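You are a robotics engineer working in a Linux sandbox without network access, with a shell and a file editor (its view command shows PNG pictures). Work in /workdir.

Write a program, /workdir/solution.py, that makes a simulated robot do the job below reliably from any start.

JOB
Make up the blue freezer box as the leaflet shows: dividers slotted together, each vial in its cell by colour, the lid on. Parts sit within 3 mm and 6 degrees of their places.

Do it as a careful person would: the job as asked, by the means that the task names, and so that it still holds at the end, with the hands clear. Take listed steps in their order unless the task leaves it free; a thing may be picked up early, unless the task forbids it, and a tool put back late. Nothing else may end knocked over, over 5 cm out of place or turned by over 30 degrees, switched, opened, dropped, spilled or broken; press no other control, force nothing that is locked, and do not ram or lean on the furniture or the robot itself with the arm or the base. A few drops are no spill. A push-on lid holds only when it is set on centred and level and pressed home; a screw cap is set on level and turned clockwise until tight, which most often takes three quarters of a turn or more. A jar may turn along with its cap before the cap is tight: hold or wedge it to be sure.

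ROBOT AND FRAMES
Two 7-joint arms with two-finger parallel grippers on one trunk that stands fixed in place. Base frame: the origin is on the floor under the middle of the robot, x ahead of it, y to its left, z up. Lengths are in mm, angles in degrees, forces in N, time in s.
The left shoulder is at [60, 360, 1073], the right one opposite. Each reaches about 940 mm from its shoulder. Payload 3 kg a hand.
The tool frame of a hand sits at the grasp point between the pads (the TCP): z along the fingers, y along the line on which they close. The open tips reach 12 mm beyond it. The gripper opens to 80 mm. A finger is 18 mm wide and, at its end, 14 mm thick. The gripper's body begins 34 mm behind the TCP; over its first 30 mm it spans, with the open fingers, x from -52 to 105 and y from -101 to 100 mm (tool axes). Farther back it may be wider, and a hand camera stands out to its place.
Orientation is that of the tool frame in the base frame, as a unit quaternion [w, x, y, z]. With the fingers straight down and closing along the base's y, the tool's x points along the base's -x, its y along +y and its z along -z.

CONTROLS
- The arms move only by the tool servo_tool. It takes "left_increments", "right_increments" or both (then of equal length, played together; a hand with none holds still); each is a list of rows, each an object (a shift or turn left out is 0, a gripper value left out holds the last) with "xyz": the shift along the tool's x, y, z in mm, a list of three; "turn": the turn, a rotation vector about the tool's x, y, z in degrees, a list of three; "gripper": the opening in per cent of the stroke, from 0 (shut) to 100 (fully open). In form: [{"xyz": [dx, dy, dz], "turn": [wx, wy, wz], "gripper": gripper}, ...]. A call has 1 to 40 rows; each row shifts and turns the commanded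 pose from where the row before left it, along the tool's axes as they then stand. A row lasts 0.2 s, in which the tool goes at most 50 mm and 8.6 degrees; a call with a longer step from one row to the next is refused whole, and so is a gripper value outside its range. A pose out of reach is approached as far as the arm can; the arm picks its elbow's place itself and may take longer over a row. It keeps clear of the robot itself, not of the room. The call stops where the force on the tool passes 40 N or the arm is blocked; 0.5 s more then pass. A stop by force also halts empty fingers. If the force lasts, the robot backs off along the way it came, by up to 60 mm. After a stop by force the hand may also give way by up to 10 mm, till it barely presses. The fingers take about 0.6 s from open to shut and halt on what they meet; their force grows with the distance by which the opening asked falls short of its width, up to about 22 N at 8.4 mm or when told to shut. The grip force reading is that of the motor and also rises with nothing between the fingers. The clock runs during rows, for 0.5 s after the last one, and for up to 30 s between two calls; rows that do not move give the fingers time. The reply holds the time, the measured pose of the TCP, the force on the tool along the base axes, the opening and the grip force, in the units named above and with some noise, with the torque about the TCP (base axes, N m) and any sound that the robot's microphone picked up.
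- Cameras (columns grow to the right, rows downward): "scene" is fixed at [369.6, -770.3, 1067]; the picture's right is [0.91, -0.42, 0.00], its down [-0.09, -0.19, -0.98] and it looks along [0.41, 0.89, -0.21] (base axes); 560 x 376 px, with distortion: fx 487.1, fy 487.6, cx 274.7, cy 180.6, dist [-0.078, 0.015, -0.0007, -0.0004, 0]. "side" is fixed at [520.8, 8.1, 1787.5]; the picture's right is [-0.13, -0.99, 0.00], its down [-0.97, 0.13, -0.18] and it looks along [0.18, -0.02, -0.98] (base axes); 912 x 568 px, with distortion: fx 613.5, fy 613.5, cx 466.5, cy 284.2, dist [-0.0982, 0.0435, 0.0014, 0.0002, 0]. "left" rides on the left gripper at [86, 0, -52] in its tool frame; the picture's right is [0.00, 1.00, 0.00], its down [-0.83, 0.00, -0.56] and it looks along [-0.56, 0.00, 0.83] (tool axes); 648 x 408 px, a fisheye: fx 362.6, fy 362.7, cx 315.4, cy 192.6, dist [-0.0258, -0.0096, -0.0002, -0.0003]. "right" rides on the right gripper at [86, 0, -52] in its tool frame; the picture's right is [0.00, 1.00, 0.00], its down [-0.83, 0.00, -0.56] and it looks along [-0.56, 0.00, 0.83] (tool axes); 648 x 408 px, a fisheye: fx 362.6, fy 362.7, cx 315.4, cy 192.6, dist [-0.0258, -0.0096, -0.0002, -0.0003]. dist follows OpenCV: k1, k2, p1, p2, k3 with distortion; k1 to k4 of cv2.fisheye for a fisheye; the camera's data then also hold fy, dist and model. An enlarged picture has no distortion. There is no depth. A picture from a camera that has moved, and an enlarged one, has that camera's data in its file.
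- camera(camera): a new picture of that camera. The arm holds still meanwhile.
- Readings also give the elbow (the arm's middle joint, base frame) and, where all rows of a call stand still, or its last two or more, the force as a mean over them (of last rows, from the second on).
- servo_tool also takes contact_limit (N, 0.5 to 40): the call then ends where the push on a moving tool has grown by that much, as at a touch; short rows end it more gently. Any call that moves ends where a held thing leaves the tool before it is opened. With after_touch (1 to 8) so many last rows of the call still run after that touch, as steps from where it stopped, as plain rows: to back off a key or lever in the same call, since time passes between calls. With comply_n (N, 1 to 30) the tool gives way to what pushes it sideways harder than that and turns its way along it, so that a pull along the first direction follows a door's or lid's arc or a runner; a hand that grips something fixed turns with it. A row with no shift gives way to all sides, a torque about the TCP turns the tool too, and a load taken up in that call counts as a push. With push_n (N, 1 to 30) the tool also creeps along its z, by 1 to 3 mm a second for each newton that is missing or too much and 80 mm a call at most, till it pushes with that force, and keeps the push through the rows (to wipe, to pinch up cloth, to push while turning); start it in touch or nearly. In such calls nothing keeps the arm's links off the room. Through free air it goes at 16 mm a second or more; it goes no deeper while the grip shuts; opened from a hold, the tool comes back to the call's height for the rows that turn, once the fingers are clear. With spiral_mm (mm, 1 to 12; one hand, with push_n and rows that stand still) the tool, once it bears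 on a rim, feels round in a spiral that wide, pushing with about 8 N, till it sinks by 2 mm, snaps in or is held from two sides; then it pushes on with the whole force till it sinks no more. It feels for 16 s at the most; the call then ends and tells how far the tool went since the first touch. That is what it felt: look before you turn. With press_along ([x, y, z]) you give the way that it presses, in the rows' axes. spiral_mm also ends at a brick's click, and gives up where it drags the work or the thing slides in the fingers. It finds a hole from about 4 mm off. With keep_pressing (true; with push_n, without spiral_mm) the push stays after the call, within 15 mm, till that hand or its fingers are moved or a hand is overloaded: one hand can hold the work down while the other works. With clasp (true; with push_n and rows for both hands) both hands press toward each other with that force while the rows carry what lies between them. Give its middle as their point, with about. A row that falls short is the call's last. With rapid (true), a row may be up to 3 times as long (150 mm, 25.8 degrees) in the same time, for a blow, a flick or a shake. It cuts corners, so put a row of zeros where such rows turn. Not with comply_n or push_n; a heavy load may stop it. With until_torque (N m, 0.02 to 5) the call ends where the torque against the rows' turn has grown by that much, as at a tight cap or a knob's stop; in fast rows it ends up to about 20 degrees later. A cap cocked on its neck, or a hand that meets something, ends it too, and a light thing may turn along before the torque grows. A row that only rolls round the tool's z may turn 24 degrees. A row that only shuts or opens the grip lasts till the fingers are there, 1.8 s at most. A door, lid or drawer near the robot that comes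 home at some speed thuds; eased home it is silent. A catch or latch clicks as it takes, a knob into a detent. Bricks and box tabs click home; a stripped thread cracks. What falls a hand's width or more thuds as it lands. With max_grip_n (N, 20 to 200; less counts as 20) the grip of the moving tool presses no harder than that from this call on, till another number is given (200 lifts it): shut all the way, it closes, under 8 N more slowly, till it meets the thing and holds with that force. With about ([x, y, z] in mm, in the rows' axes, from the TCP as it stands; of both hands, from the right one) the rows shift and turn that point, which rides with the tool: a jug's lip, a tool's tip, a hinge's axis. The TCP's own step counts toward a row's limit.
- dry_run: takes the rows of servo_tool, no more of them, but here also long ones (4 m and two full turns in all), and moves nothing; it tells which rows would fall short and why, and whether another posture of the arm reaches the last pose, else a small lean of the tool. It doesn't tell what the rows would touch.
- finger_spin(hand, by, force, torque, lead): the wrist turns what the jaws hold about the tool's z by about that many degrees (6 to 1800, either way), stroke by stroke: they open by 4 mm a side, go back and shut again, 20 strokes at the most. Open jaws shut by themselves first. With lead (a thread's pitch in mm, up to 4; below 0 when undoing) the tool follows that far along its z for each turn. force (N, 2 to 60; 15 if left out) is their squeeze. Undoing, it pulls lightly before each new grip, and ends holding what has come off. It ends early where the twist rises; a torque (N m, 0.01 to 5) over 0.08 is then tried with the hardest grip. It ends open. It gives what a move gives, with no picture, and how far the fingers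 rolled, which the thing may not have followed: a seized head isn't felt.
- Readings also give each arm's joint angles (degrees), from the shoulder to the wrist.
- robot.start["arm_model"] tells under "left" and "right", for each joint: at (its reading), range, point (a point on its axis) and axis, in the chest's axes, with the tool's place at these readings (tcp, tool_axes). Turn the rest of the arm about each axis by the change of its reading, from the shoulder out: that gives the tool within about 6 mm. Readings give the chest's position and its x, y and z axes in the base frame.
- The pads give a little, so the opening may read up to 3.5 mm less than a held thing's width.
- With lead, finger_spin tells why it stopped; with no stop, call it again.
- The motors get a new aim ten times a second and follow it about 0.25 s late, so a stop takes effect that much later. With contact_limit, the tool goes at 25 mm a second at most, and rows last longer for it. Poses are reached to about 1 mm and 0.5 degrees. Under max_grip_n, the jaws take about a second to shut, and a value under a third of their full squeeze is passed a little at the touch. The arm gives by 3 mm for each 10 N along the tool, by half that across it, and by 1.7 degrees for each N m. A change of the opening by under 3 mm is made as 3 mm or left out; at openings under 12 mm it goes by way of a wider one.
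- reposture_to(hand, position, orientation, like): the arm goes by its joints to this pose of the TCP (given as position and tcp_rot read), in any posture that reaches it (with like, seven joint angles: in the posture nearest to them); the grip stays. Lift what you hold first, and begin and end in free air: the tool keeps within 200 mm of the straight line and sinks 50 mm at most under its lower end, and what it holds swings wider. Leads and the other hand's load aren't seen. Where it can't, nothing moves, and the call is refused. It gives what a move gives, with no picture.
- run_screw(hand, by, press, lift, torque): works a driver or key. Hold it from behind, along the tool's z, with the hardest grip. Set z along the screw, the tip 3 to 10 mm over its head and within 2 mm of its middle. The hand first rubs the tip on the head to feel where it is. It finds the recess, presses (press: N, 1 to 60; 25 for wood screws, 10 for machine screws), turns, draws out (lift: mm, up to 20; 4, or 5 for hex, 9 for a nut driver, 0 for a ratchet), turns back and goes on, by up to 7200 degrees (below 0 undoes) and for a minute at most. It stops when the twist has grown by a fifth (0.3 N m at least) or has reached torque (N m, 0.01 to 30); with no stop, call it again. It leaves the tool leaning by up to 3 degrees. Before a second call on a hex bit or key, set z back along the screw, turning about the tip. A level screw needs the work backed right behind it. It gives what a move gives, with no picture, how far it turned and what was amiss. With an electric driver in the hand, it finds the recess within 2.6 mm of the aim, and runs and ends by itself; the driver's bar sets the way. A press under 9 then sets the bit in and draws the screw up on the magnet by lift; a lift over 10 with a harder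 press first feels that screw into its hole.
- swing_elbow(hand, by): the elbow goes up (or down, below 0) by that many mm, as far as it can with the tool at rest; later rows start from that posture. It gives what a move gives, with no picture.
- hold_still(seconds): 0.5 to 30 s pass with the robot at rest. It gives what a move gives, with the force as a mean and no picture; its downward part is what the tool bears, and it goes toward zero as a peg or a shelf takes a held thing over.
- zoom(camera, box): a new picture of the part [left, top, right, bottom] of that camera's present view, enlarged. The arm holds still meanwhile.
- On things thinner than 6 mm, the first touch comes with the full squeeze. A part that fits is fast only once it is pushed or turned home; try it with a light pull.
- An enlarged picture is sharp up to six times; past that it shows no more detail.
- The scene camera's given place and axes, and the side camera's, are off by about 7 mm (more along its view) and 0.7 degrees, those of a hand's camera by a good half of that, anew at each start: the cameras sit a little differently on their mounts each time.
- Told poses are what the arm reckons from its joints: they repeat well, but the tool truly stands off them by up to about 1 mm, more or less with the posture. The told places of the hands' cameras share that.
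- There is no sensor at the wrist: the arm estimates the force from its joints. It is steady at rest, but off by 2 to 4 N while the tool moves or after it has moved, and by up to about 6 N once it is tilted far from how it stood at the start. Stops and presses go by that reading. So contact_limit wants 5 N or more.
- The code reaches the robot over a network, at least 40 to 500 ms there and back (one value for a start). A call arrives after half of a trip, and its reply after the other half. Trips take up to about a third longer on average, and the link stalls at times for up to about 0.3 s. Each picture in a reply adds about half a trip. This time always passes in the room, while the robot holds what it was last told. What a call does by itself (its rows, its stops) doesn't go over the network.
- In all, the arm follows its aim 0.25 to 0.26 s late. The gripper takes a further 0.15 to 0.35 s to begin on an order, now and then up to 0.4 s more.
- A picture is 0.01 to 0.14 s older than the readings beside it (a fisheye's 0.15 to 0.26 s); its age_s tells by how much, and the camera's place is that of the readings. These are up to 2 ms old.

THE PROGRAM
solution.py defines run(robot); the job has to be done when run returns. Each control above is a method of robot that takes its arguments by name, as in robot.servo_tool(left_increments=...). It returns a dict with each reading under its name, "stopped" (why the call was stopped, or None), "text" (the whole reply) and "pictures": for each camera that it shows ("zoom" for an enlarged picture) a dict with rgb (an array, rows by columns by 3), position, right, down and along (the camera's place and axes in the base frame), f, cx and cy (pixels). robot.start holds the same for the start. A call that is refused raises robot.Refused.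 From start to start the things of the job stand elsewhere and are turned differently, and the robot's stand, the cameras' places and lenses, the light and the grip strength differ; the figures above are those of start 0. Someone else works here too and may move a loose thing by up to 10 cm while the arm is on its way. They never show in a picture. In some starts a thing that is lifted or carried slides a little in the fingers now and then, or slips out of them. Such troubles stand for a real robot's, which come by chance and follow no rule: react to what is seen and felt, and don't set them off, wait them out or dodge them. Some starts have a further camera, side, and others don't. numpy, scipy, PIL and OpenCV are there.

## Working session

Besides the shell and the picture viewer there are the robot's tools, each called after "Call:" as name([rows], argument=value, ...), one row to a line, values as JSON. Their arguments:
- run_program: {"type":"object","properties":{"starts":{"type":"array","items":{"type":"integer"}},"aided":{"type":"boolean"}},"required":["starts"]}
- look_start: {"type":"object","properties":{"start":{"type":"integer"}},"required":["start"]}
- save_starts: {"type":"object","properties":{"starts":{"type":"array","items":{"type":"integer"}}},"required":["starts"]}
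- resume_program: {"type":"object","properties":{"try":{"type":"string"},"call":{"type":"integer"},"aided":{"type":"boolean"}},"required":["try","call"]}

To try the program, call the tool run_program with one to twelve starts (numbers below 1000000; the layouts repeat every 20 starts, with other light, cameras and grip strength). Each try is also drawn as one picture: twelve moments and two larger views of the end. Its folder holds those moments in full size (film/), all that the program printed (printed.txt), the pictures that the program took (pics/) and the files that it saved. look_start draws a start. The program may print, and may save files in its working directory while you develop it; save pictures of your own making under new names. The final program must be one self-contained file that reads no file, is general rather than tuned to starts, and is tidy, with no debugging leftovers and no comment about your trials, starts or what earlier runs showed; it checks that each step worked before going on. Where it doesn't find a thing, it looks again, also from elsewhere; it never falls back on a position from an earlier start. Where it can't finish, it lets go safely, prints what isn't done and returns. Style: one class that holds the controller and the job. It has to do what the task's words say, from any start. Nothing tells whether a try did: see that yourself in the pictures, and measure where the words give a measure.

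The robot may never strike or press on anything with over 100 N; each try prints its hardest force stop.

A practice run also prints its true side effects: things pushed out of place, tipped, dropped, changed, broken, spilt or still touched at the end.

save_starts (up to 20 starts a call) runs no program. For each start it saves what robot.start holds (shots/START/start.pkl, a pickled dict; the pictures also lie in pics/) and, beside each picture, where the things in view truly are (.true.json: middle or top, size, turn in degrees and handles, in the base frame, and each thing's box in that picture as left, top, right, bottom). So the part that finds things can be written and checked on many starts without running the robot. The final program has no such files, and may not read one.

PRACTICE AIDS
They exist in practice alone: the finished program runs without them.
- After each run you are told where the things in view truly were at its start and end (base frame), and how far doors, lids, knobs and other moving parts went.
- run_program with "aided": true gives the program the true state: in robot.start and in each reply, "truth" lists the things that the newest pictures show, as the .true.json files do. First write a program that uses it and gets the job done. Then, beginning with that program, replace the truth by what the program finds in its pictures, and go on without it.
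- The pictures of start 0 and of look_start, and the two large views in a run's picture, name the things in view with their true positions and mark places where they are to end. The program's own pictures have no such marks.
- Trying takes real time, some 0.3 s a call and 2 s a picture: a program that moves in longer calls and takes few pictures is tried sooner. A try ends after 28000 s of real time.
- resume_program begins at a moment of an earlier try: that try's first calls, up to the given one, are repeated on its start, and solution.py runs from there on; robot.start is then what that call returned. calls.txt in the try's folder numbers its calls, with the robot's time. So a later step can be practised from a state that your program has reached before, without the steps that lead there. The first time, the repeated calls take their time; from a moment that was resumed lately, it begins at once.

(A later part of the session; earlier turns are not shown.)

```bash
cd /workdir; sed -n 1,450p src/b_job.py
```

```text
# ---------------------------------------------------------------- the job

SEATS = (
    [thing("long divider", frame((0, y, 0))) for y in (PITCH / 2, -PITCH / 2)]
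    + [thing("short divider", frame((x, 0, 0), (0, 0, 90)))
       for x in PITCH * np.array([0.5, -0.5, 1.5, -1.5])]
    + [thing("vial", frame((PITCH * x, PITCH * y, 0)), PATTERN[x, y])
       for x, y in sorted(PATTERN, key=lambda cell: -cell[1])]
    + [thing("lid", frame((0, 0, BOX_SHOULDER)), "blue")])

# For each kind of part: the tool's height over the bench while it is carried, the height over its
# seat at which it is first lined up, the heights at which it enters something narrow, how far it
# may slide the last bit by itself, and how well it must show in a picture.
HANDLING = {
    "long divider": SimpleNamespace(carry=140, hover=54, entries=(30,), drop=18, shows=0.5),
    "short divider": SimpleNamespace(carry=140, hover=64, entries=(40, 30), drop=18, shows=0.5),
    "vial": SimpleNamespace(carry=170, hover=82, entries=(40,), drop=6, shows=0.4),
    "lid": SimpleNamespace(carry=180, hover=66, entries=(14,), drop=0, shows=0.35),
}
TRAVEL_HEIGHT = 190.0
FULL_STRETCH = 714.0
STEPS_PER_SEAT = 16
STANCES = [frame(turn=turn) for turn in Rotation.random(800, 0).as_rotvec(degrees=True)]


class FreezerBoxJob:
    def __init__(self, robot):
        self.robot = robot
        self.readings = robot.start
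        chest = np.eye(4)
        chest[:3, :3] = np.array(robot.start["chest axes"]).T
        chest[:3, 3] = robot.start["chest position"]
        self.arms = {hand: make_arm(robot.start["arm_model"][hand], chest) for hand in HANDS}
        self.lenses = {hand: make_view(robot.start["pictures"][hand]) for hand in HANDS}
        self.mounts = {hand: np.eye(4) for hand in HANDS}
        self.offsets = {hand: np.zeros(3) for hand in HANDS}
        self.aims = {hand: self.tool(hand) for hand in HANDS}
        self.loads = {}
        self.at_rest = True
        self.berth = 35.0
        self.bench = min(self.tool(hand)[2, 3] for hand in HANDS) - 315
        self.box = None
        self.things = []
        self.doubts = []

    # ------------------------------------------------------------ what is known

    def tool(self, hand):
        w, x, y, z = self.readings[f"{hand}_tcp_rot"]
        return frame(self.readings[f"{hand}_position"] + self.offsets[hand],
                     Rotation.from_quat([x, y, z, w]).as_rotvec(degrees=True))

    def joints(self, hand):
        return np.array(self.readings[f"{hand}_joint angles"], float)

    def opening(self, hand):
        return float(self.readings[f"{hand}_grip_width"])

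    def shoulder(self, hand):
        return moved(self.arms[hand].chest, self.arms[hand].points[0])

    def heading_to(self, hand, point):
        way = point - self.shoulder(hand)
        return math.degrees(math.atan2(way[1], way[0]))

    def obstacles(self, *apart):
        """The things that stand about, without what the hands carry."""
        return without(self.things, *apart, *(load.part for load in self.loads.values()))

    def of_kind(self, *kinds):
        return [item for item in self.things if item.kind in kinds]

    def sits(self, part, seat):
        off = inv(self.box.pose @ seat.pose) @ part.pose
        return (name_of(part) == name_of(seat) and lean_of(off) < 5.5
                and norm(moved(off, part.shape.middle) - part.shape.middle) < 3
                and (part.kind == "vial" or abs(off[1, 0]) < 0.07))

    def seated(self):
        return [part for part in self.obstacles() if any(self.sits(part, seat) for seat in SEATS)]

    def loose(self, seat):
        return [part for part in self.obstacles(*self.seated()) if name_of(part) == name_of(seat)]

    def open_seats(self):
        return [seat for seat in SEATS
                if self.box is None or not any(self.sits(part, seat) for part in self.obstacles())]

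    def forget(self, part):
        self.things = without(self.things, part)
        self.doubts.append(np.r_[middle_of(part)[:2], self.bench + 25])

    def shift_box(self, pose):
        for part in self.seated():
            part.pose = level(pose) @ inv(self.box.pose) @ part.pose
        self.box.pose = level(pose)

    # ------------------------------------------------------------ motion

    def command(self, control, **arguments):
        """Makes one call that gives readings, and tells why it stopped, if it did."""
        self.readings = getattr(self.robot, control)(**arguments)
        self.at_rest = control == "hold_still"
        stopped = self.readings["stopped"]
        if stopped and self.loads:
            self.readings = self.robot.hold_still(seconds=0.7)
        elif "meet the other arm" in self.readings["text"]:
            self.berth = min(self.berth + 15, 95)
        for hand, load in list(self.loads.items()):
            load.part.pose = self.tool(hand) @ inv(load.grasp)
            if self.opening(hand) < load.least:
                del self.loads[hand]
                self.aims[hand] = self.tool(hand)
                if not self.loads:
                    self.forget(load.part)
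                    raise RuntimeError(f"the {name_of(load.part)} slipped from the fingers")
        return stopped

    def miss(self, hand, goal):
        return norm(self.tool(hand)[:3, 3] - goal[:3, 3])

    def follow(self, hand, path, **limits):
        """Takes the tool through the poses, one in each row, and tells why it stopped short."""
        for first in range(0, len(path), 40):
            poses = [self.aims[hand]] + path[first:first + 40]
            rows = [{"xyz": step[:3, 3].tolist(), "turn": turn_of(step).tolist()}
                    for step in (inv(a) @ b for a, b in zip(poses, poses[1:]))]
            stopped = self.command("servo_tool", **{f"{hand}_increments": rows}, **limits)
            if stopped or self.miss(hand, poses[-1]) > 4:
                self.aims[hand] = self.tool(hand)
                return stopped
            self.aims[hand] = poses[-1]
        return None

    def servo(self, hand, goal, step, **limits):
        """Moves the tool straight toward the goal, in rows of that many mm."""
        way = inv(self.aims[hand]) @ goal
        count = 1 + int(max(norm(way[:3, 3]) / step, norm(turn_of(way)) / 6))
        return self.follow(hand, [self.aims[hand] @ share_of(way, (row + 1) / count)
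                                  for row in range(count)], **limits)

    def move(self, hand, goal, step=20.0):
        """Moves the tool straight to the goal through free air."""
        for _ in range(2):
            if norm(goal - self.aims[hand]) > 0.01 and self.servo(hand, goal, step):
                raise RuntimeError(f"the {hand} hand was stopped on its way")
        if self.miss(hand, goal) > 4:
            raise RuntimeError(f"the {hand} hand fell short")

    def glide(self, hand, goal, joints):
        """Takes the hand gently along the way that evenly turning joints give."""
        arm, start = self.arms[hand], self.joints(hand)
        error = inv(forward(arm, start)[0]) @ self.aims[hand]

        def path(count):
            return [forward(arm, start + share * (joints - start))[0] @ share_of(error, 1 - share)
                    for share in np.linspace(0, 1, count + 1)]

        rough = path(10)
        pace = max(max(norm(step[:3, 3]) / 20, norm(turn_of(step)) / 6)
                   for step in (inv(a) @ b for a, b in zip(rough, rough[1:])))
        if self.follow(hand, path(1 + int(10 * pace))[1:-1] + [goal]):
            raise RuntimeError(f"the {hand} hand was stopped on its way")
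        self.move(hand, goal)

    def take_posture(self, hand, goal, joints):
        if hand in self.loads:
            return self.glide(hand, goal, joints)
        x, y, z, w = Rotation.from_matrix(goal[:3, :3]).as_quat().tolist()
        try:
            stopped = self.command("reposture_to", hand=hand, orientation=[w, x, y, z],
                                   position=(goal[:3, 3] - self.offsets[hand]).tolist(),
                                   like=joints.tolist())
        except self.robot.Refused:
            return self.glide(hand, goal, joints)
        self.aims[hand] = self.tool(hand) if stopped else goal
        if stopped:
            raise RuntimeError(f"the {hand} hand was stopped on its way")

    def set_fingers(self, hand, opening):
        row = {"gripper": float(np.clip(100 * opening / STROKE, 0, 100))}
        self.command("servo_tool", **{f"{hand}_increments": [row, {}]})

    def clear_fingers(self, hand):
        """Opens an empty hand wide, out of its camera's way."""
        if self.opening(hand) < STROKE - 5:
            self.rise(hand)
            self.set_fingers(hand, STROKE)

    def overhead(self, hand, pose):
        load = self.loads.get(hand)
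        height = HANDLING[load.part.kind].carry if load else TRAVEL_HEIGHT
        return raised(pose, max(0.0, self.bench + height - pose[2, 3]))

    def rise(self, hand):
        above = self.overhead(hand, self.aims[hand])
        if self.miss(hand, above) > 20:
            self.move(hand, above, step=20 if hand in self.loads else 35)

    def rest_pose(self, hand):
        x, y, _ = self.shoulder(hand)
        return frame((x + 370, 1.15 * y, self.bench + 330)) @ FINGERS_DOWN

    def balls(self, hand, joints):
        centres, radii = arm_balls(self.arms[hand], joints)
        if hand in self.loads:
            load = self.loads[hand]
            part = forward(self.arms[hand], joints)[0] @ inv(load.grasp)
            centres = np.vstack([centres, moved(part, load.part.shape.corners)])
            radii = np.r_[radii, np.full(8, 5.0)]
        return centres, radii

    def room_on_way(self, hand, postures):
        """The least room to the things and to the other arm while the joints turn evenly."""
        other = self.balls(OTHER[hand], self.joints(OTHER[hand]))
        to_things, to_arm = 20.0, 25.0
        for start, end in zip([self.joints(hand)] + postures, postures):
            for joints in np.linspace(start, end, 4 + int(np.abs(end - start).max() / 6))[1:]:
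                balls = self.balls(hand, joints)
                to_arm = min(to_arm, gap_between(balls, other))
                to_things = min(to_things, clearance(balls[0], self.obstacles(), self.bench,
                                                     balls[1], enough=20))
        return to_things, to_arm

    def swing(self, hand, goal, make_way=True):
        """Takes the hand by its joints to a pose in free air, round what is in the way."""
        here, best = self.aims[hand], None
        for route in ([goal], [raised(here, 50), raised(goal, 50), goal],
                      [raised(here, 110), raised(goal, 110), goal], [self.rest_pose(hand), goal]):
            postures = [inverse(self.arms[hand], pose) for pose in route]
            if all(joints is not None for joints in postures):
                room = self.room_on_way(hand, postures)
                if best is None or room[0] > best.room[0]:
                    best = SimpleNamespace(room=room, legs=list(zip(route, postures)))
                if room[0] >= 20:
                    break
        if best is None or best.room[0] < 5:
            raise RuntimeError(f"the {hand} hand has no free way")
        if best.room[1] < 25 and make_way:
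            self.park(OTHER[hand], make_way=False)
        for pose, joints in best.legs:
            self.take_posture(hand, pose, joints)

    def travel(self, hand, goal):
        """Goes up, over and down to the goal."""
        self.rise(hand)
        self.swing(hand, self.overhead(hand, goal))
        self.move(hand, goal)

    def make_room(self, hand, tools):
        """Parks the other arm if it is in the way of these poses."""
        other = self.balls(OTHER[hand], self.joints(OTHER[hand]))
        postures = [inverse(self.arms[hand], tool) for tool in tools]
        if any(joints is not None and gap_between(self.balls(hand, joints), other) < 20
               for joints in postures):
            self.park(OTHER[hand])

    def park(self, hand, make_way=True):
        if norm(self.aims[hand] - self.rest_pose(hand)) > 5:
            self.rise(hand)
            self.swing(hand, self.rest_pose(hand), make_way)

    # ------------------------------------------------------------ looking

    def look(self, hand, centre=None, radius=None):
        """A picture from the hand's camera: all of it, or enlarged round a point."""
        if not self.at_rest:
            self.command("hold_still", seconds=0.5)
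        camera = self.tool(hand) @ CAMERA
        if radius is None:
            picture = self.robot.camera(camera=hand)["pictures"][hand]
        else:
            lens = self.lenses[hand]
            lens.pose = camera @ self.mounts[hand]
            half = max(40.0, lens.focal[0] * math.atan(radius / norm(centre - camera[:3, 3])))
            half = np.minimum(half, lens.size / 2 - 1)
            middle = project(lens, centre).clip(half, lens.size - 1 - half)
            window = np.r_[middle - half, middle + half].astype(int).tolist()
            picture = self.robot.zoom(camera=hand, box=window)["pictures"]["zoom"]
        view = make_view(picture)
        view.camera, view.told = camera, frame(self.offsets[hand]) @ view.told
        remount(view, self.mounts[hand])
        view.hands = [(self.tool(side), hand_solids(self.opening(side))) for side in HANDS]
        return view

    def look_at_part(self, hand, part):
        return self.look(hand, middle_of(part), 30 + norm(part.shape.corners[0]))

    def free_posture(self, hand, tool):
        """Joint angles for a pose in free air, or None."""
        if stretch(self.arms[hand], tool) > FULL_STRETCH - 8:
            return None
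        joints = inverse(self.arms[hand], tool)
        if joints is not None:
            centres, radii = arm_balls(self.arms[hand], joints)
            if clearance(centres, self.obstacles(), self.bench, radii, enough=30) >= 25:
                return joints
        return None

    def vantages(self, hand, target, distance, slants, turn, count, rolls=(0,)):
        """Poses from which the hand sees the target from sides as different as may be."""
        headings = self.heading_to(hand, target) + np.linspace(-turn, turn, 9)
        options = [tool for tool in (aiming(target, distance, *angles)
                                     for angles in itertools.product(headings, slants, rolls))
                   if tool[2, 3] > self.bench + TRAVEL_HEIGHT - 20
                   and self.free_posture(hand, tool) is not None]
        chosen = options[:1]
        while len(chosen) < min(count, len(options)):
            chosen.append(max(options, key=lambda tool: min(
                norm((tool - other)[:3, :3] * [[1], [1], [2]]) for other in chosen)))
        return sorted(chosen, key=lambda tool: inverse(self.arms[hand], tool)[6])

    def look_round(self, target, distance=330, radius=None):
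        """Pictures of a place from several sides, by the nearer free hand."""
        hand = min(HANDS, key=lambda side: (side in self.loads, norm(target - self.shoulder(side))))
        self.clear_fingers(hand)
        views = []
        for tool in self.vantages(hand, target, distance, (15, 28, 42), 70, 4):
            self.travel(hand, tool)
            views.append(self.look(hand, target, radius))
        return views

    def overview(self, shift):
        """A wide picture of the bench from each hand, shifted ahead and to the left."""
        target = (self.shoulder("left") + self.shoulder("right")) / 2 + (640, 0, 0)
        target = np.r_[target[:2] + shift, self.bench]
        for hand, side in zip(HANDS, (1, -1)):
            self.clear_fingers(hand)
            self.travel(hand, aiming(target + (0, 90 * side, 0), 540, -20 * side, 38))
        return [self.look(hand) for hand in HANDS]

    # ------------------------------------------------------------ finding things

    def best_fit(self, views, kind, guesses, spread, least, colour=None):
        """The best fit from these guesses, or None if none shows well enough."""
        others = [item for item in self.things if item.kind != kind or kind in PARTS]
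        items = [thing(kind, pose, colour) for pose in guesses]
        shares = [fit(views, item, others, spread) for item in items]
        return items[np.argmax(shares)] if items and max(shares) > least else None

    def shows(self, views, part, spread):
        """Fits a part to the views anew, and tells whether it is there."""
        if part.kind == "vial":
            spread = np.r_[spread[:5], 0.01]
        return (fit(views, part, self.things, spread) > HANDLING[part.kind].shows
                and (part.colour is None or tinted(views, part, without(self.things, part))))

    def covered(self, views, item):
        point, others = middle_of(item)[None], without(self.things, item)
        return sum(inside(view, project(view, point))[0] and not hidden(view, point, others)[0]
                   and norm(point - view.pose[:3, 3]) < 450 for view in views) >= 2

    def is_printed(self, point):
        """Whether a point lies on the leaflet or behind it."""
        places = [moved(inv(leaflet.pose), point) for leaflet in self.of_kind("leaflet")]
        return any(abs(x) < 230 and z < 14 for x, _, z in places)

    def find_box(self, views):
        guesses = [frame(spot.point - (0, 0, 20), (0, 0, long_way(spot) % 180 - 180))
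                   for spot in distinct(spots(views, "blue", (5000, 18000), 16))
                   if abs(spot.point[2] - self.bench) < 200 and not self.is_printed(spot.point)]
        return self.best_fit(views, "box", guesses, (20, 20, 20, 0.5, 0.5, 12), 0.3)

    def calibrate(self, hand):
        """Finds how the camera truly sits on the hand, from pictures of the box."""
        records, box = [], self.box.pose
        for tool in self.vantages(hand, middle_of(self.box), 270, (8, 30, 52), 100, 6, (-25, 25)):
            self.travel(hand, tool)
            view = self.look(hand, moved(box, self.box.shape.middle), 88)
            seen = thing("box", box)
            spread = (6, 6, 6, 1, 1, 2) if records else (16, 16, 14, 1.5, 1.5, 6)
            if fit([view], seen, [], spread) > 0.45:
                records.append(match(view, seen, [], 2))
                box, self.mounts[hand] = solve_mount(records, box)
        if len(records) < 3:
            raise RuntimeError(f"the {hand} camera does not show the box well")
        return box

    def find_leaflet(self, views):
        standing = frame((*self.box.pose[:2, 3] + (225, 0), self.bench + 134), (0, 0, -90))
        guesses = face_guesses(views, (210, 148.5), whiteness, standing @ frame(turn=(61, 0, 0)),
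                               (130, 300, 50), 3)
        return self.best_fit(views, "leaflet", guesses, (15, 8, 15, 3, 3, 2), 0.45)

    def find_board(self, views, kind, near):
        start = frame((*near[:2], self.bench + BOARD_TOP), (0, 0, -90))
        guesses = face_guesses(views, SHAPES[kind].solids[0, 1, :2], warmth, start,
                               (160, 170, 60), 2)
        return self.best_fit(views, kind, [raised(pose, -BOARD_TOP) for pose in guesses],
                             (12, 12, 1, 0.2, 0.2, 6), 0.3)

    def find_layout(self):
        """Finds the box, the leaflet and the boards, looking from elsewhere while one is missing."""
        for shift in ((0, 30), (100, 30), (0, 180), (0, -150), (-100, 30)):
            views, self.things = self.overview(shift), []
            self.box = self.find_box(views)
            if self.box:
                self.bench = self.box.pose[2, 3] - BOX_FLOOR
                found = [self.box, self.find_leaflet(views)] + [
                    self.find_board(views, kind, self.box.pose[:2, 3] + (-20, 270 * side))
                    for kind, side in (("divider board", 1), ("vial board", -1))]
                if all(found):
                    self.things = found
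                    return views
        raise RuntimeError("the box, the leaflet and the two boards are not all to be seen")

    def survey(self):
        """Finds the things, calibrates both cameras on the box and takes stock of the parts."""
        views, seen = self.find_layout(), []
        for hand in HANDS:
            self.box.pose = self.calibrate(hand)
            seen.append(self.box.pose[:3, 3].copy())
        self.box.pose[:3, 3] = np.mean(seen, 0)
        self.bench = self.box.pose[2, 3] - BOX_FLOOR
        for hand, view, place in zip(HANDS, views, seen):
            shift = frame(self.box.pose[:3, 3] - place)
            self.offsets[hand] += shift[:3, 3]
            self.aims[hand] = shift @ self.aims[hand]
            remount(view, self.mounts[hand])
            view.pose = shift @ view.pose
        fit(views, self.of_kind("leaflet")[0], self.things, (10, 8, 10, 3, 3, 2))
        for board in self.of_kind("divider board", "vial board"):
            board.pose[2, 3] = self.bench
            fit(views, board, self.things, (10, 10, 0.3, 0.1, 0.1, 4))
        for board in self.of_kind("divider board", "vial board"):
            self.take_stock(self.look_round(moved(board.pose, (0, -20, 35))))

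    def find_held_dividers(self, views):
        """Finds the dividers that stand in the board's holders."""
        board, = self.of_kind("divider board")
        known = self.of_kind(*DIVIDERS)
        new = [thing(kind, board.pose @ frame((x, y, BOARD_TOP))) for kind, x, y in HOLDERS]
        new = [item for item in new if self.covered(views, item)
               and all(norm(middle_of(item) - middle_of(other)) > 15 for other in known)]
        self.things += new
        for divider in new:
            if not self.shows(views, divider, (3, 2.5, 0.5, 3, 0.5, 1.5)):
                self.things = without(self.things, divider)

    def find_vials(self, views):
        found = []
        for colour in sorted(set(PATTERN.values())):
            for spot in distinct(spots(views, colour, (90, 520), 4)):
                if (0 < spot.point[2] - self.bench < 115 and not self.is_printed(spot.point) and all(
                        norm(spot.point - middle_of(vial)) > 12 for vial in self.of_kind("vial"))):
                    found.append(thing("vial", frame(spot.point - SHAPES["vial"].middle), colour))
        self.things += found
        for vial in sorted(found, key=lambda item: -item.pose[2, 3]):
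```

```bash
cd /workdir; sed -n 450,900p src/b_job.py
```

```text
        for vial in sorted(found, key=lambda item: -item.pose[2, 3]):
            cap, best = middle_of(vial), None
            self.things = without(self.things, vial)
            if cap[2] - self.bench > 45:
                best = self.best_fit(views, "vial", [vial.pose], (3, 3, 3, 4, 4, 0.01), 0.55,
                                     vial.colour)
            lying = [frame(cap, (0, 0, heading)) @ frame(turn=(0, 90, 0)) @ frame(-vial.shape.middle)
                     for heading in range(0, 360, 30)]
            best = best or self.best_fit(views, "vial", lying + [vial.pose], (3, 3, 3, 18, 18, 0.01),
                                         HANDLING["vial"].shows, vial.colour)
            self.things += [best] if best else []

    def find_lid(self, views):
        guesses = [frame(spot.point - SHAPES["lid"].middle, (0, 0, long_way(spot)))
                   for spot in distinct(spots(views, "blue", (330, 1200), 5))
                   if 45 < spot.point[2] - self.bench < 150 and not self.is_printed(spot.point)]
        lid = self.best_fit(views, "lid", guesses, (4, 4, 4, 1, 1, 10), 0.4, "blue")
        self.things += [lid] if lid else []

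    def take_stock(self, views):
        """Brings what is known of the things up to date with these views."""
        for board in self.of_kind("divider board", "vial board"):
            before = board.pose
            if (self.covered(views, board)
                    and fit(views, board, self.things, (4, 4, 0.3, 0.1, 0.1, 2)) < 0.3):
                found = self.find_board(views, board.kind, before[:2, 3])
                board.pose = found.pose if found else before
        for part in self.obstacles(*self.seated()):
            if (part.kind in PARTS and self.covered(views, part)
                    and not self.shows(views, part, (2, 2, 2, 2, 2, 2))):
                self.things = without(self.things, part)
        if len(self.of_kind(*DIVIDERS)) < len(HOLDERS):
            self.find_held_dividers(views)
        self.find_vials(views)
        if not self.of_kind("lid"):
            self.find_lid(views)

    def search(self, seat):
        """Looks round for a part: first where it belongs, then all over the bench."""
        places = [middle_of(item) for item in self.of_kind(
            "divider board" if seat.kind in DIVIDERS else "vial board", "box")]
        places += [np.r_[self.box.pose[:2, 3] + (x, y), self.bench + 25]
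                   for x in (-140, 60) for y in (0, -260, 260, -520, 520)]
        for place in places:
            self.take_stock(self.look_round(place))
            if self.loose(seat) or self.open_seats()[0] is not seat:
                return
        raise LookupError(f"no {name_of(seat)} is to be seen")

    def look_at_box(self, height):
        """A close picture from each hand, shifted so that both show the box in the same place."""
        centre = moved(self.box.pose, (0, 0, height))
        views = [self.look(hand, centre, 88) for hand in HANDS]
        others, seen = without(self.things, self.box), thing("box", self.box.pose)
        if fit(views, seen, others, (4, 4, 0.3, 0.05, 0.05, 2.5)) < 0.35:
            raise RuntimeError("the box is not where it was")
        self.shift_box(seen.pose)
        others = without(self.things, self.box)
        for view in views:
            seen = thing("box", self.box.pose)
            if fit([view], seen, others, (1.2, 1.2, 1.2, 0.12, 0.12, 0.25)) > 0.35:
                view.pose = self.box.pose @ inv(seen.pose) @ view.pose
        return views

    # ------------------------------------------------------------ planning

    def lifted(self, tool):
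        return raised(tool, max(0.0, self.bench + TRAVEL_HEIGHT - tool[2, 3]))

    def strain(self, hand, tool):
        """A cost for stretching the arm, tilting the hand and turning its camera away."""
        reach = max(stretch(self.arms[hand], pose) for pose in (tool, self.lifted(tool)))
        turn = yaw_of(tool @ spin(90)) - 90 - self.heading_to(hand, tool[:3, 3])
        return (np.inf if reach > FULL_STRETCH else 0.1 * max(0.0, reach - 680)
                + (lean_of(tool @ FINGERS_DOWN) / 40) ** 2 + abs((turn + 180) % 360 - 180) / 200)

    def can_work_at(self, hand, part, tool, width):
        """Whether the hand and the arm get down to this pose from above."""
        if any(self.gap_over(part, raised(tool, lift), width, 0)[1] < 1 for lift in (12, 30, 60, 120)):
            return False
        postures = [inverse(self.arms[hand], pose) for pose in (tool, self.lifted(tool))]
        if any(joints is None for joints in postures) or abs(postures[0] - postures[1])[6] > 90:
            return False
        return all(clearance(links_of(arm_balls(self.arms[hand], joints))[0], self.obstacles(part),
                             self.bench, LINK_RADIUS) > 5 for joints in postures)

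    def gap_over(self, part, tool, width, drop):
        """How far over this pose the hand has to stay, the drop at most, and its room there."""
        points, obstacles = hand_points(width, width + PLAY), self.obstacles(part)
        for gap in np.arange(0, drop + 1, 1.5):
            room = clearance(moved(raised(tool, gap), points), obstacles, self.bench, enough=6)
            if room >= 1.5 or room < gap - drop:
                break
        return gap, room

    def best_pose(self, hand, part, places, grasp, width, drop=0, limit=np.inf):
        """The cheapest pose of the tool that holds the part at one of these places.

        With it comes the gap by which the hand has to stay above it, the drop at most.
        """
        best = None
        tools = [place @ twin @ grasp for place in places for twin in twins_of(part.kind)]
        for strain, tool in sorted(((self.strain(hand, tool), tool) for tool in tools),
                                   key=lambda pair: pair[0]):
            if strain >= limit:
                break
            gap, room = self.gap_over(part, tool, width, drop)
            cost = strain + 0.1 * gap + 0.4 * (6 - room)
            if room >= 1.5 and cost < limit and self.can_work_at(hand, part, raised(tool, gap), width):
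                best, limit = SimpleNamespace(tool=tool, gap=gap, cost=cost), cost
        return best

    def plan_pick(self, hand, part, start, grasp, limit=np.inf):
        if part.kind == "vial":
            start = along(start[:3, 2], start[:3, 3])
        entry = grasp.pose @ grasp.askew @ frame((0, 0, -3 * grasp.pinch))
        pick = self.best_pose(hand, part, [start], entry, grasp.width, 0, limit - grasp.cost)
        return pick and SimpleNamespace(part=part, hand=hand, grasp=grasp, tool=pick.tool,
                                        start=pick.tool @ inv(entry), cost=grasp.cost + pick.cost)

    def plan_move(self, part, start, goals, drop, limit=np.inf):
        """The cheapest hand and grasp that take the part from the start to one of the goals."""
        best = None
        for grasp, hand in itertools.product(GRASPS[part.kind], HANDS):
            plan = self.plan_pick(hand, part, start, grasp, limit)
            put = plan and self.best_pose(hand, part, goals, grasp.pose, grasp.width, drop,
                                          limit - plan.cost)
            if put:
                best, limit = plan, plan.cost + put.cost
                best.cost, best.put = limit, put
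        return best

    def free_places(self, part, stance):
        """Places on the bench in front of the box where the part, turned so, has room."""
        points = moved(stance, surface_points(part.shape.solids, 8))
        foot = np.r_[points.mean(0)[:2], points[:, 2].min()]
        shifts = [self.box.pose[:3, 3] + (-112, y, -BOX_FLOOR) - foot
                  for y in (0, -50, 50, -100, 100, -150, 150)]
        return [frame(shift) @ stance for shift in shifts
                if clearance(points + shift, self.obstacles(part), -np.inf) >= 12]

    def stopovers(self, part, goal):
        """Free places from which the part can be taken to the goal."""
        stances = {"lid": [spin(90)], "vial": [np.eye(4)] + [
            spin(heading) @ frame(turn=(0, 90, 0)) for heading in (180, 135, 225, 90, 270)]}
        found = []
        for stance in stances.get(part.kind, []):
            found += itertools.islice(
                (place for place in self.free_places(part, stance)
                 if self.plan_move(part, place, [goal], HANDLING[part.kind].drop)), 2)
        return found

    def plan_meeting(self, giver, part, held, width, goal):
        """How the other hand can take a held divider over: its grasp and both tools' poses."""
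        taker, options = OTHER[giver], []
        for grasp in GRASPS[part.kind]:
            if not grasp.pinch and not turn_of(grasp.askew).any():
                put = self.best_pose(taker, part, [goal], grasp.pose, grasp.width,
                                     HANDLING[part.kind].drop)
                points = hand_points(grasp.width + PLAY)
                for pose in (twin @ grasp.pose for twin in twins_of(part.kind)):
                    way = [inv(held) @ pose @ frame((0, 0, -back)) for back in (0, 25, 60)]
                    room = min(outside(moved(step, points), hand_solids(width + PLAY)).min()
                               for step in way)
                    if room > 7:
                        options.append((grasp.cost + (put.cost if put else 20), pose, grasp))
        centre = (self.shoulder("left") + self.shoulder("right")) / 2 + (440, 0, 0)
        centre[2] = self.bench + 250
        for _, pose, grasp in sorted(options, key=lambda option: option[0])[:8]:
            holds = {giver: held, taker: pose}
            for stance in sorted(STANCES, key=lambda turn: -min(
                    (turn @ holds[hand])[:3, 2] @ (0.3, -side, -1)
                    for hand, side in zip(HANDS, (1, -1))))[:12]:
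                tools = {hand: frame(centre) @ stance @ holds[hand] for hand in HANDS}
                if self.can_meet(tools, taker):
                    return SimpleNamespace(tools=tools, pose=pose, grasp=grasp)
        return None

    def can_meet(self, tools, taker):
        postures = {hand: self.free_posture(hand, tools[hand]) for hand in HANDS}
        waiting = self.free_posture(taker, tools[taker] @ frame((0, 0, -150)))
        if waiting is None or any(joints is None for joints in postures.values()):
            return False
        balls = [arm_balls(self.arms[hand], postures[hand]) for hand in HANDS]
        return abs(waiting - postures[taker]).max() < 60 and all(
            gap_between(links_of(one), other) > 15 for one, other in zip(balls, balls[::-1]))

    def plan_fetch(self, parts, goal):
        """How to pick one of the parts: for its seat, else for a stopover or the other hand."""
        best = None
        for part in parts:
            best = self.plan_move(part, part.pose, [goal], HANDLING[part.kind].drop,
                                  best.cost if best else np.inf) or best
        for part in parts:
            if best is None and part.kind not in DIVIDERS:
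                best = self.plan_move(part, part.pose, self.stopovers(part, goal), 0)
            elif best is None:
                picks = filter(None, (self.plan_pick(hand, part, part.pose, grasp) for grasp, hand
                                      in itertools.product(GRASPS[part.kind], HANDS)))
                best = next((plan for plan in sorted(picks, key=lambda plan: plan.cost)[:12]
                             if self.plan_meeting(plan.hand, part, plan.grasp.pose,
                                                  plan.grasp.width, goal)), None)
        return best

    # ------------------------------------------------------------ handling parts

    def grip(self, hand, part, pose, grasp, back):
        """Brings the open fingers round the part from that direction, and shuts them on it."""
        tool = part.pose @ pose @ grasp.askew
        self.move(hand, frame(20 * back) @ tool)
        self.servo(hand, frame(-3 * grasp.pinch * back) @ tool, step=2.5,
                   contact_limit=6 if grasp.pinch else 10)
        if (self.tool(hand) - tool)[:3, 3] @ back < 3:
            asked = grasp.width - 5 if grasp.pinch else 0
            self.set_fingers(hand, asked)
            if max(asked + 1, grasp.width - 4.5) < self.opening(hand) < grasp.width + 2.5:
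                self.loads[hand] = SimpleNamespace(
                    part=part, grasp=inv(part.pose) @ self.tool(hand) if grasp.pinch else pose,
                    width=grasp.width, least=(asked + self.opening(hand)) / 2)
                return True
            self.set_fingers(hand, grasp.width + PLAY)
        self.move(hand, frame(50 * back) @ self.aims[hand], step=10)
        return False

    def pick(self, plan):
        """Looks at the part once more from just above it, grips it and lifts it."""
        hand, part, grasp = plan.hand, plan.part, plan.grasp
        part.pose = plan.start
        above = raised(plan.tool, max(45.0, self.bench + 120 - plan.tool[2, 3]))
        self.make_room(hand, [plan.tool, above])
        self.rise(hand)
        self.set_fingers(hand, grasp.width + PLAY)
        self.travel(hand, above)
        up, closing = np.abs(part.pose[2, :3]), plan.tool[:3, 1]
        back = (0, 0, 1) - closing[2] * closing
        back /= norm(back)
        if not self.shows([self.look_at_part(hand, part)], part, np.r_[3 - 2.5 * up, 1 + 2 * up]):
            self.forget(part)
            raise RuntimeError(f"the {name_of(part)} is not where it was")
        if not self.grip(hand, part, grasp.pose, grasp, back):
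            self.forget(part)
            raise RuntimeError(f"the fingers did not get hold of the {name_of(part)}")
        self.move(hand, frame(30 * back) @ self.aims[hand], step=6)

    def release(self, hand):
        self.set_fingers(hand, self.loads.pop(hand).width + PLAY + 0.5)

    def measure_load(self, hand, views, slack):
        """Finds how the part hangs in the fingers: the pads leave it free only in their plane."""
        load = self.loads[hand]
        across = np.abs(load.grasp[:3, 1])
        for free in (slack, 25):
            load.part.pose = self.tool(hand) @ inv(load.grasp)
            spread = np.r_[free - (free - 2.5) * across, 1.5 + free * across]
            if load.part.kind == "vial":
                spread[5] = 0.01
            if fit(views, load.part, self.things, spread) > HANDLING[load.part.kind].shows:
                load.grasp = inv(load.part.pose) @ self.tool(hand)
                return
        raise RuntimeError(f"the {name_of(load.part)} does not show in the fingers")

    def hand_over(self, giver, meeting):
        """Passes the divider to the other hand, which takes it by another edge."""
        taker, load = OTHER[giver], self.loads[giver]
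        self.park(taker)
        self.set_fingers(taker, meeting.grasp.width + PLAY)
        self.travel(giver, meeting.tools[giver])
        self.swing(taker, meeting.tools[taker] @ frame((0, 0, -150)), make_way=False)
        for away, slack in ((90, 8), (55, 4)):
            self.move(taker, load.part.pose @ meeting.pose @ frame((0, 0, -away)))
            self.measure_load(giver, [self.look_at_part(hand, load.part) for hand in HANDS], slack)
        taken = self.grip(taker, load.part, meeting.pose, meeting.grasp, -self.aims[taker][:3, 2])
        if taken and giver in self.loads:
            self.release(giver)
        free = giver if taken else taker
        self.move(free, self.aims[free] @ frame((0, 0, -30)), step=8)
        self.move(free, self.aims[free] @ frame((0, 0, -70)))
        self.park(free, make_way=False)

    def set_down(self, hand, places=()):
        """Puts the held part down at one of these places, else on the bench as it hangs."""
        load = self.loads[hand]
        put = (self.best_pose(hand, load.part, places, load.grasp, load.width, 4.5)
               or self.best_pose(hand, load.part, self.free_places(load.part, load.part.pose),
                                 load.grasp, load.width, 30))
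        if put is None:
            raise LookupError(f"no place to put the {name_of(load.part)} down")
        self.make_room(hand, [put.tool])
        self.travel(hand, raised(put.tool, 45))
        self.servo(hand, raised(put.tool, put.gap - 1), step=3, contact_limit=7)
        self.release(hand)
        load.part.pose = put.tool @ inv(load.grasp)
        self.move(hand, raised(self.aims[hand], 40), step=8)

    def watch_from(self, hand, target, working):
        """Brings the free hand to where it sees the other one's work across its fingers."""
        side = 1 if hand == "right" else -1
        closing = yaw_of(working[0] @ spin(90))
        postures = [inverse(self.arms[OTHER[hand]], tool) for tool in working]
        postures.append(self.joints(OTHER[hand]))
        busy = [self.balls(OTHER[hand], joints) for joints in postures if joints is not None]
        for distance, slant, heading in sorted(
                itertools.product((330, 390, 460), (63, 52), (50, 35, 65, 20, 80, 5, -10, 95)),
                key=lambda option: abs(math.cos(math.radians(side * option[2] - closing))) < 0.5):
            tool = aiming(target, distance, side * heading, slant)
            joints = self.free_posture(hand, tool)
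            if joints is not None and all(gap_between(self.balls(hand, joints), other) > self.berth
                                          for other in busy):
                if self.miss(hand, tool) > 12:
                    self.clear_fingers(hand)
                    self.travel(hand, tool)
                return
        raise RuntimeError(f"the {hand} hand finds no place to watch from")

    def lower(self, hand, tool, entries, gap, limit):
        """Lowers the tool to its pose, taking out what the arm strays to the side at each entry.

        It ends the gap above that pose, or at a touch, and tells how far above the pose that is.
        """
        bias = np.zeros(3)
        heights = [entry + over for entry in entries for over in (6, 3.5, 1)] + [gap + 4, gap]
        for height in heights:
            if self.servo(hand, frame(bias) @ raised(tool, height), step=2.5, contact_limit=limit):
                break
            bias[:2] += 0.6 * (tool - self.tool(hand))[:2, 3]
        return (self.tool(hand) - tool)[2, 3]

    def line_up(self, hand, seat, height, slack):
        """Holds the part that high over its seat, as both cameras see it."""
        load = self.loads[hand]
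        for _ in range(3):
            tool = raised(self.box.pose @ seat, height) @ load.grasp
            if self.miss(hand, tool) > 10:
                if self.servo(hand, tool, step=5, contact_limit=12):
                    self.rise(hand)
                    self.doubts.append(middle_of(self.box))
                    raise RuntimeError(f"something is in the way of the {name_of(load.part)}")
            self.move(hand, tool)
            self.measure_load(hand, self.look_at_box(35 + height / 2), slack)
            off = inv(raised(self.box.pose @ seat, height)) @ load.part.pose
            if norm(off[:3, 3]) < 3 and norm(turn_of(off)) < 2.5:
                break

    def placing(self, hand, goal):
        load = self.loads[hand]
        return self.best_pose(hand, load.part, [goal], load.grasp, load.width,
                              HANDLING[load.part.kind].drop)

    def set_in(self, hand, put):
        """Lines the part up over its seat by sight, lowers it in, lets go and looks at it."""
        load = self.loads[hand]
        part, handling = load.part, HANDLING[load.part.kind]
        seat = inv(self.box.pose) @ put.tool @ inv(load.grasp)
        self.make_room(hand, [put.tool])
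        self.travel(hand, raised(put.tool, handling.hover))
        self.watch_from(OTHER[hand], moved(self.box.pose, (0, 0, 50)),
                        [put.tool, self.lifted(put.tool)])
        self.line_up(hand, seat, handling.hover, 8)
        for limit in (10, 10, 13, 16):
            self.line_up(hand, seat, handling.entries[0] + 9, 6)
            tool = self.box.pose @ seat @ load.grasp
            gap, room = self.gap_over(part, tool, load.width, handling.drop)
            if room < -1:
                raise RuntimeError(f"the {name_of(part)} has slid too far in the fingers")
            left = self.lower(hand, tool, handling.entries, gap, limit)
            if left < max(gap + 2.5, handling.drop - 1):
                break
            self.move(hand, raised(self.aims[hand], handling.entries[0] + 9 - left), step=6)
        else:
            raise RuntimeError(f"the {name_of(part)} sticks above its seat")
        if part.kind == "lid":
            self.command("servo_tool", **{f"{hand}_increments": [{}] * 12}, push_n=25,
                         press_along=(-self.tool(hand)[2, :3]).tolist())
            self.aims[hand] = self.tool(hand)
        self.release(hand)
        part.pose = self.box.pose @ seat
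        self.move(hand, raised(self.aims[hand], handling.hover - left), step=12)
        if not self.shows(self.look_at_box(45), part, (2, 2, 8, 3, 4, 2)):
            self.forget(part)

    # ------------------------------------------------------------ the whole job

    def advance(self, seat):
        """Takes the next step toward filling the seat."""
        goal = self.box.pose @ seat.pose
        if self.doubts:
            return self.take_stock(self.look_round(self.doubts.pop()))
        for hand, load in self.loads.items():
            put = self.placing(hand, goal)
            if put:
                return self.set_in(hand, put)
            meeting = (load.part.kind in DIVIDERS
                       and self.plan_meeting(hand, load.part, load.grasp, load.width, goal))
            if meeting:
                return self.hand_over(hand, meeting)
            return self.set_down(hand, self.stopovers(load.part, goal))
        if not self.loose(seat):
            return self.search(seat)
        plan = self.plan_fetch(self.loose(seat), goal)
        if plan is None:
            raise LookupError(f"no way to bring a {name_of(seat)} to its seat")
        return self.pick(plan)

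    def assemble(self):
        steps = collections.Counter()
        while seats := self.open_seats():
            steps[id(seats[0])] += 1
            if steps[id(seats[0])] > STEPS_PER_SEAT:
                raise LookupError(f"the {name_of(seats[0])} would not go in")
            try:
                self.advance(seats[0])
            except (RuntimeError, self.robot.Refused) as trouble:
                print(f"Trying again: {trouble}.")

    def withdraw(self, hand):
        """Puts back what the hand still holds, and takes it clear of the work."""
        if hand in self.loads:
            self.set_down(hand)
        self.park(hand)

    def run(self):
        for step in (lambda: (self.survey(), self.assemble()),
                     *(functools.partial(self.withdraw, hand) for hand in HANDS)):
            try:
                step()
            except (RuntimeError, LookupError, self.robot.Refused) as trouble:
                print(f"Giving up: {trouble}.")
        left = [name_of(seat) for seat in self.open_seats()]
        print(f"Not in place: {', '.join(left)}." if left else "The freezer box is made up.")


def run(robot):
    FreezerBoxJob(robot).run()
```

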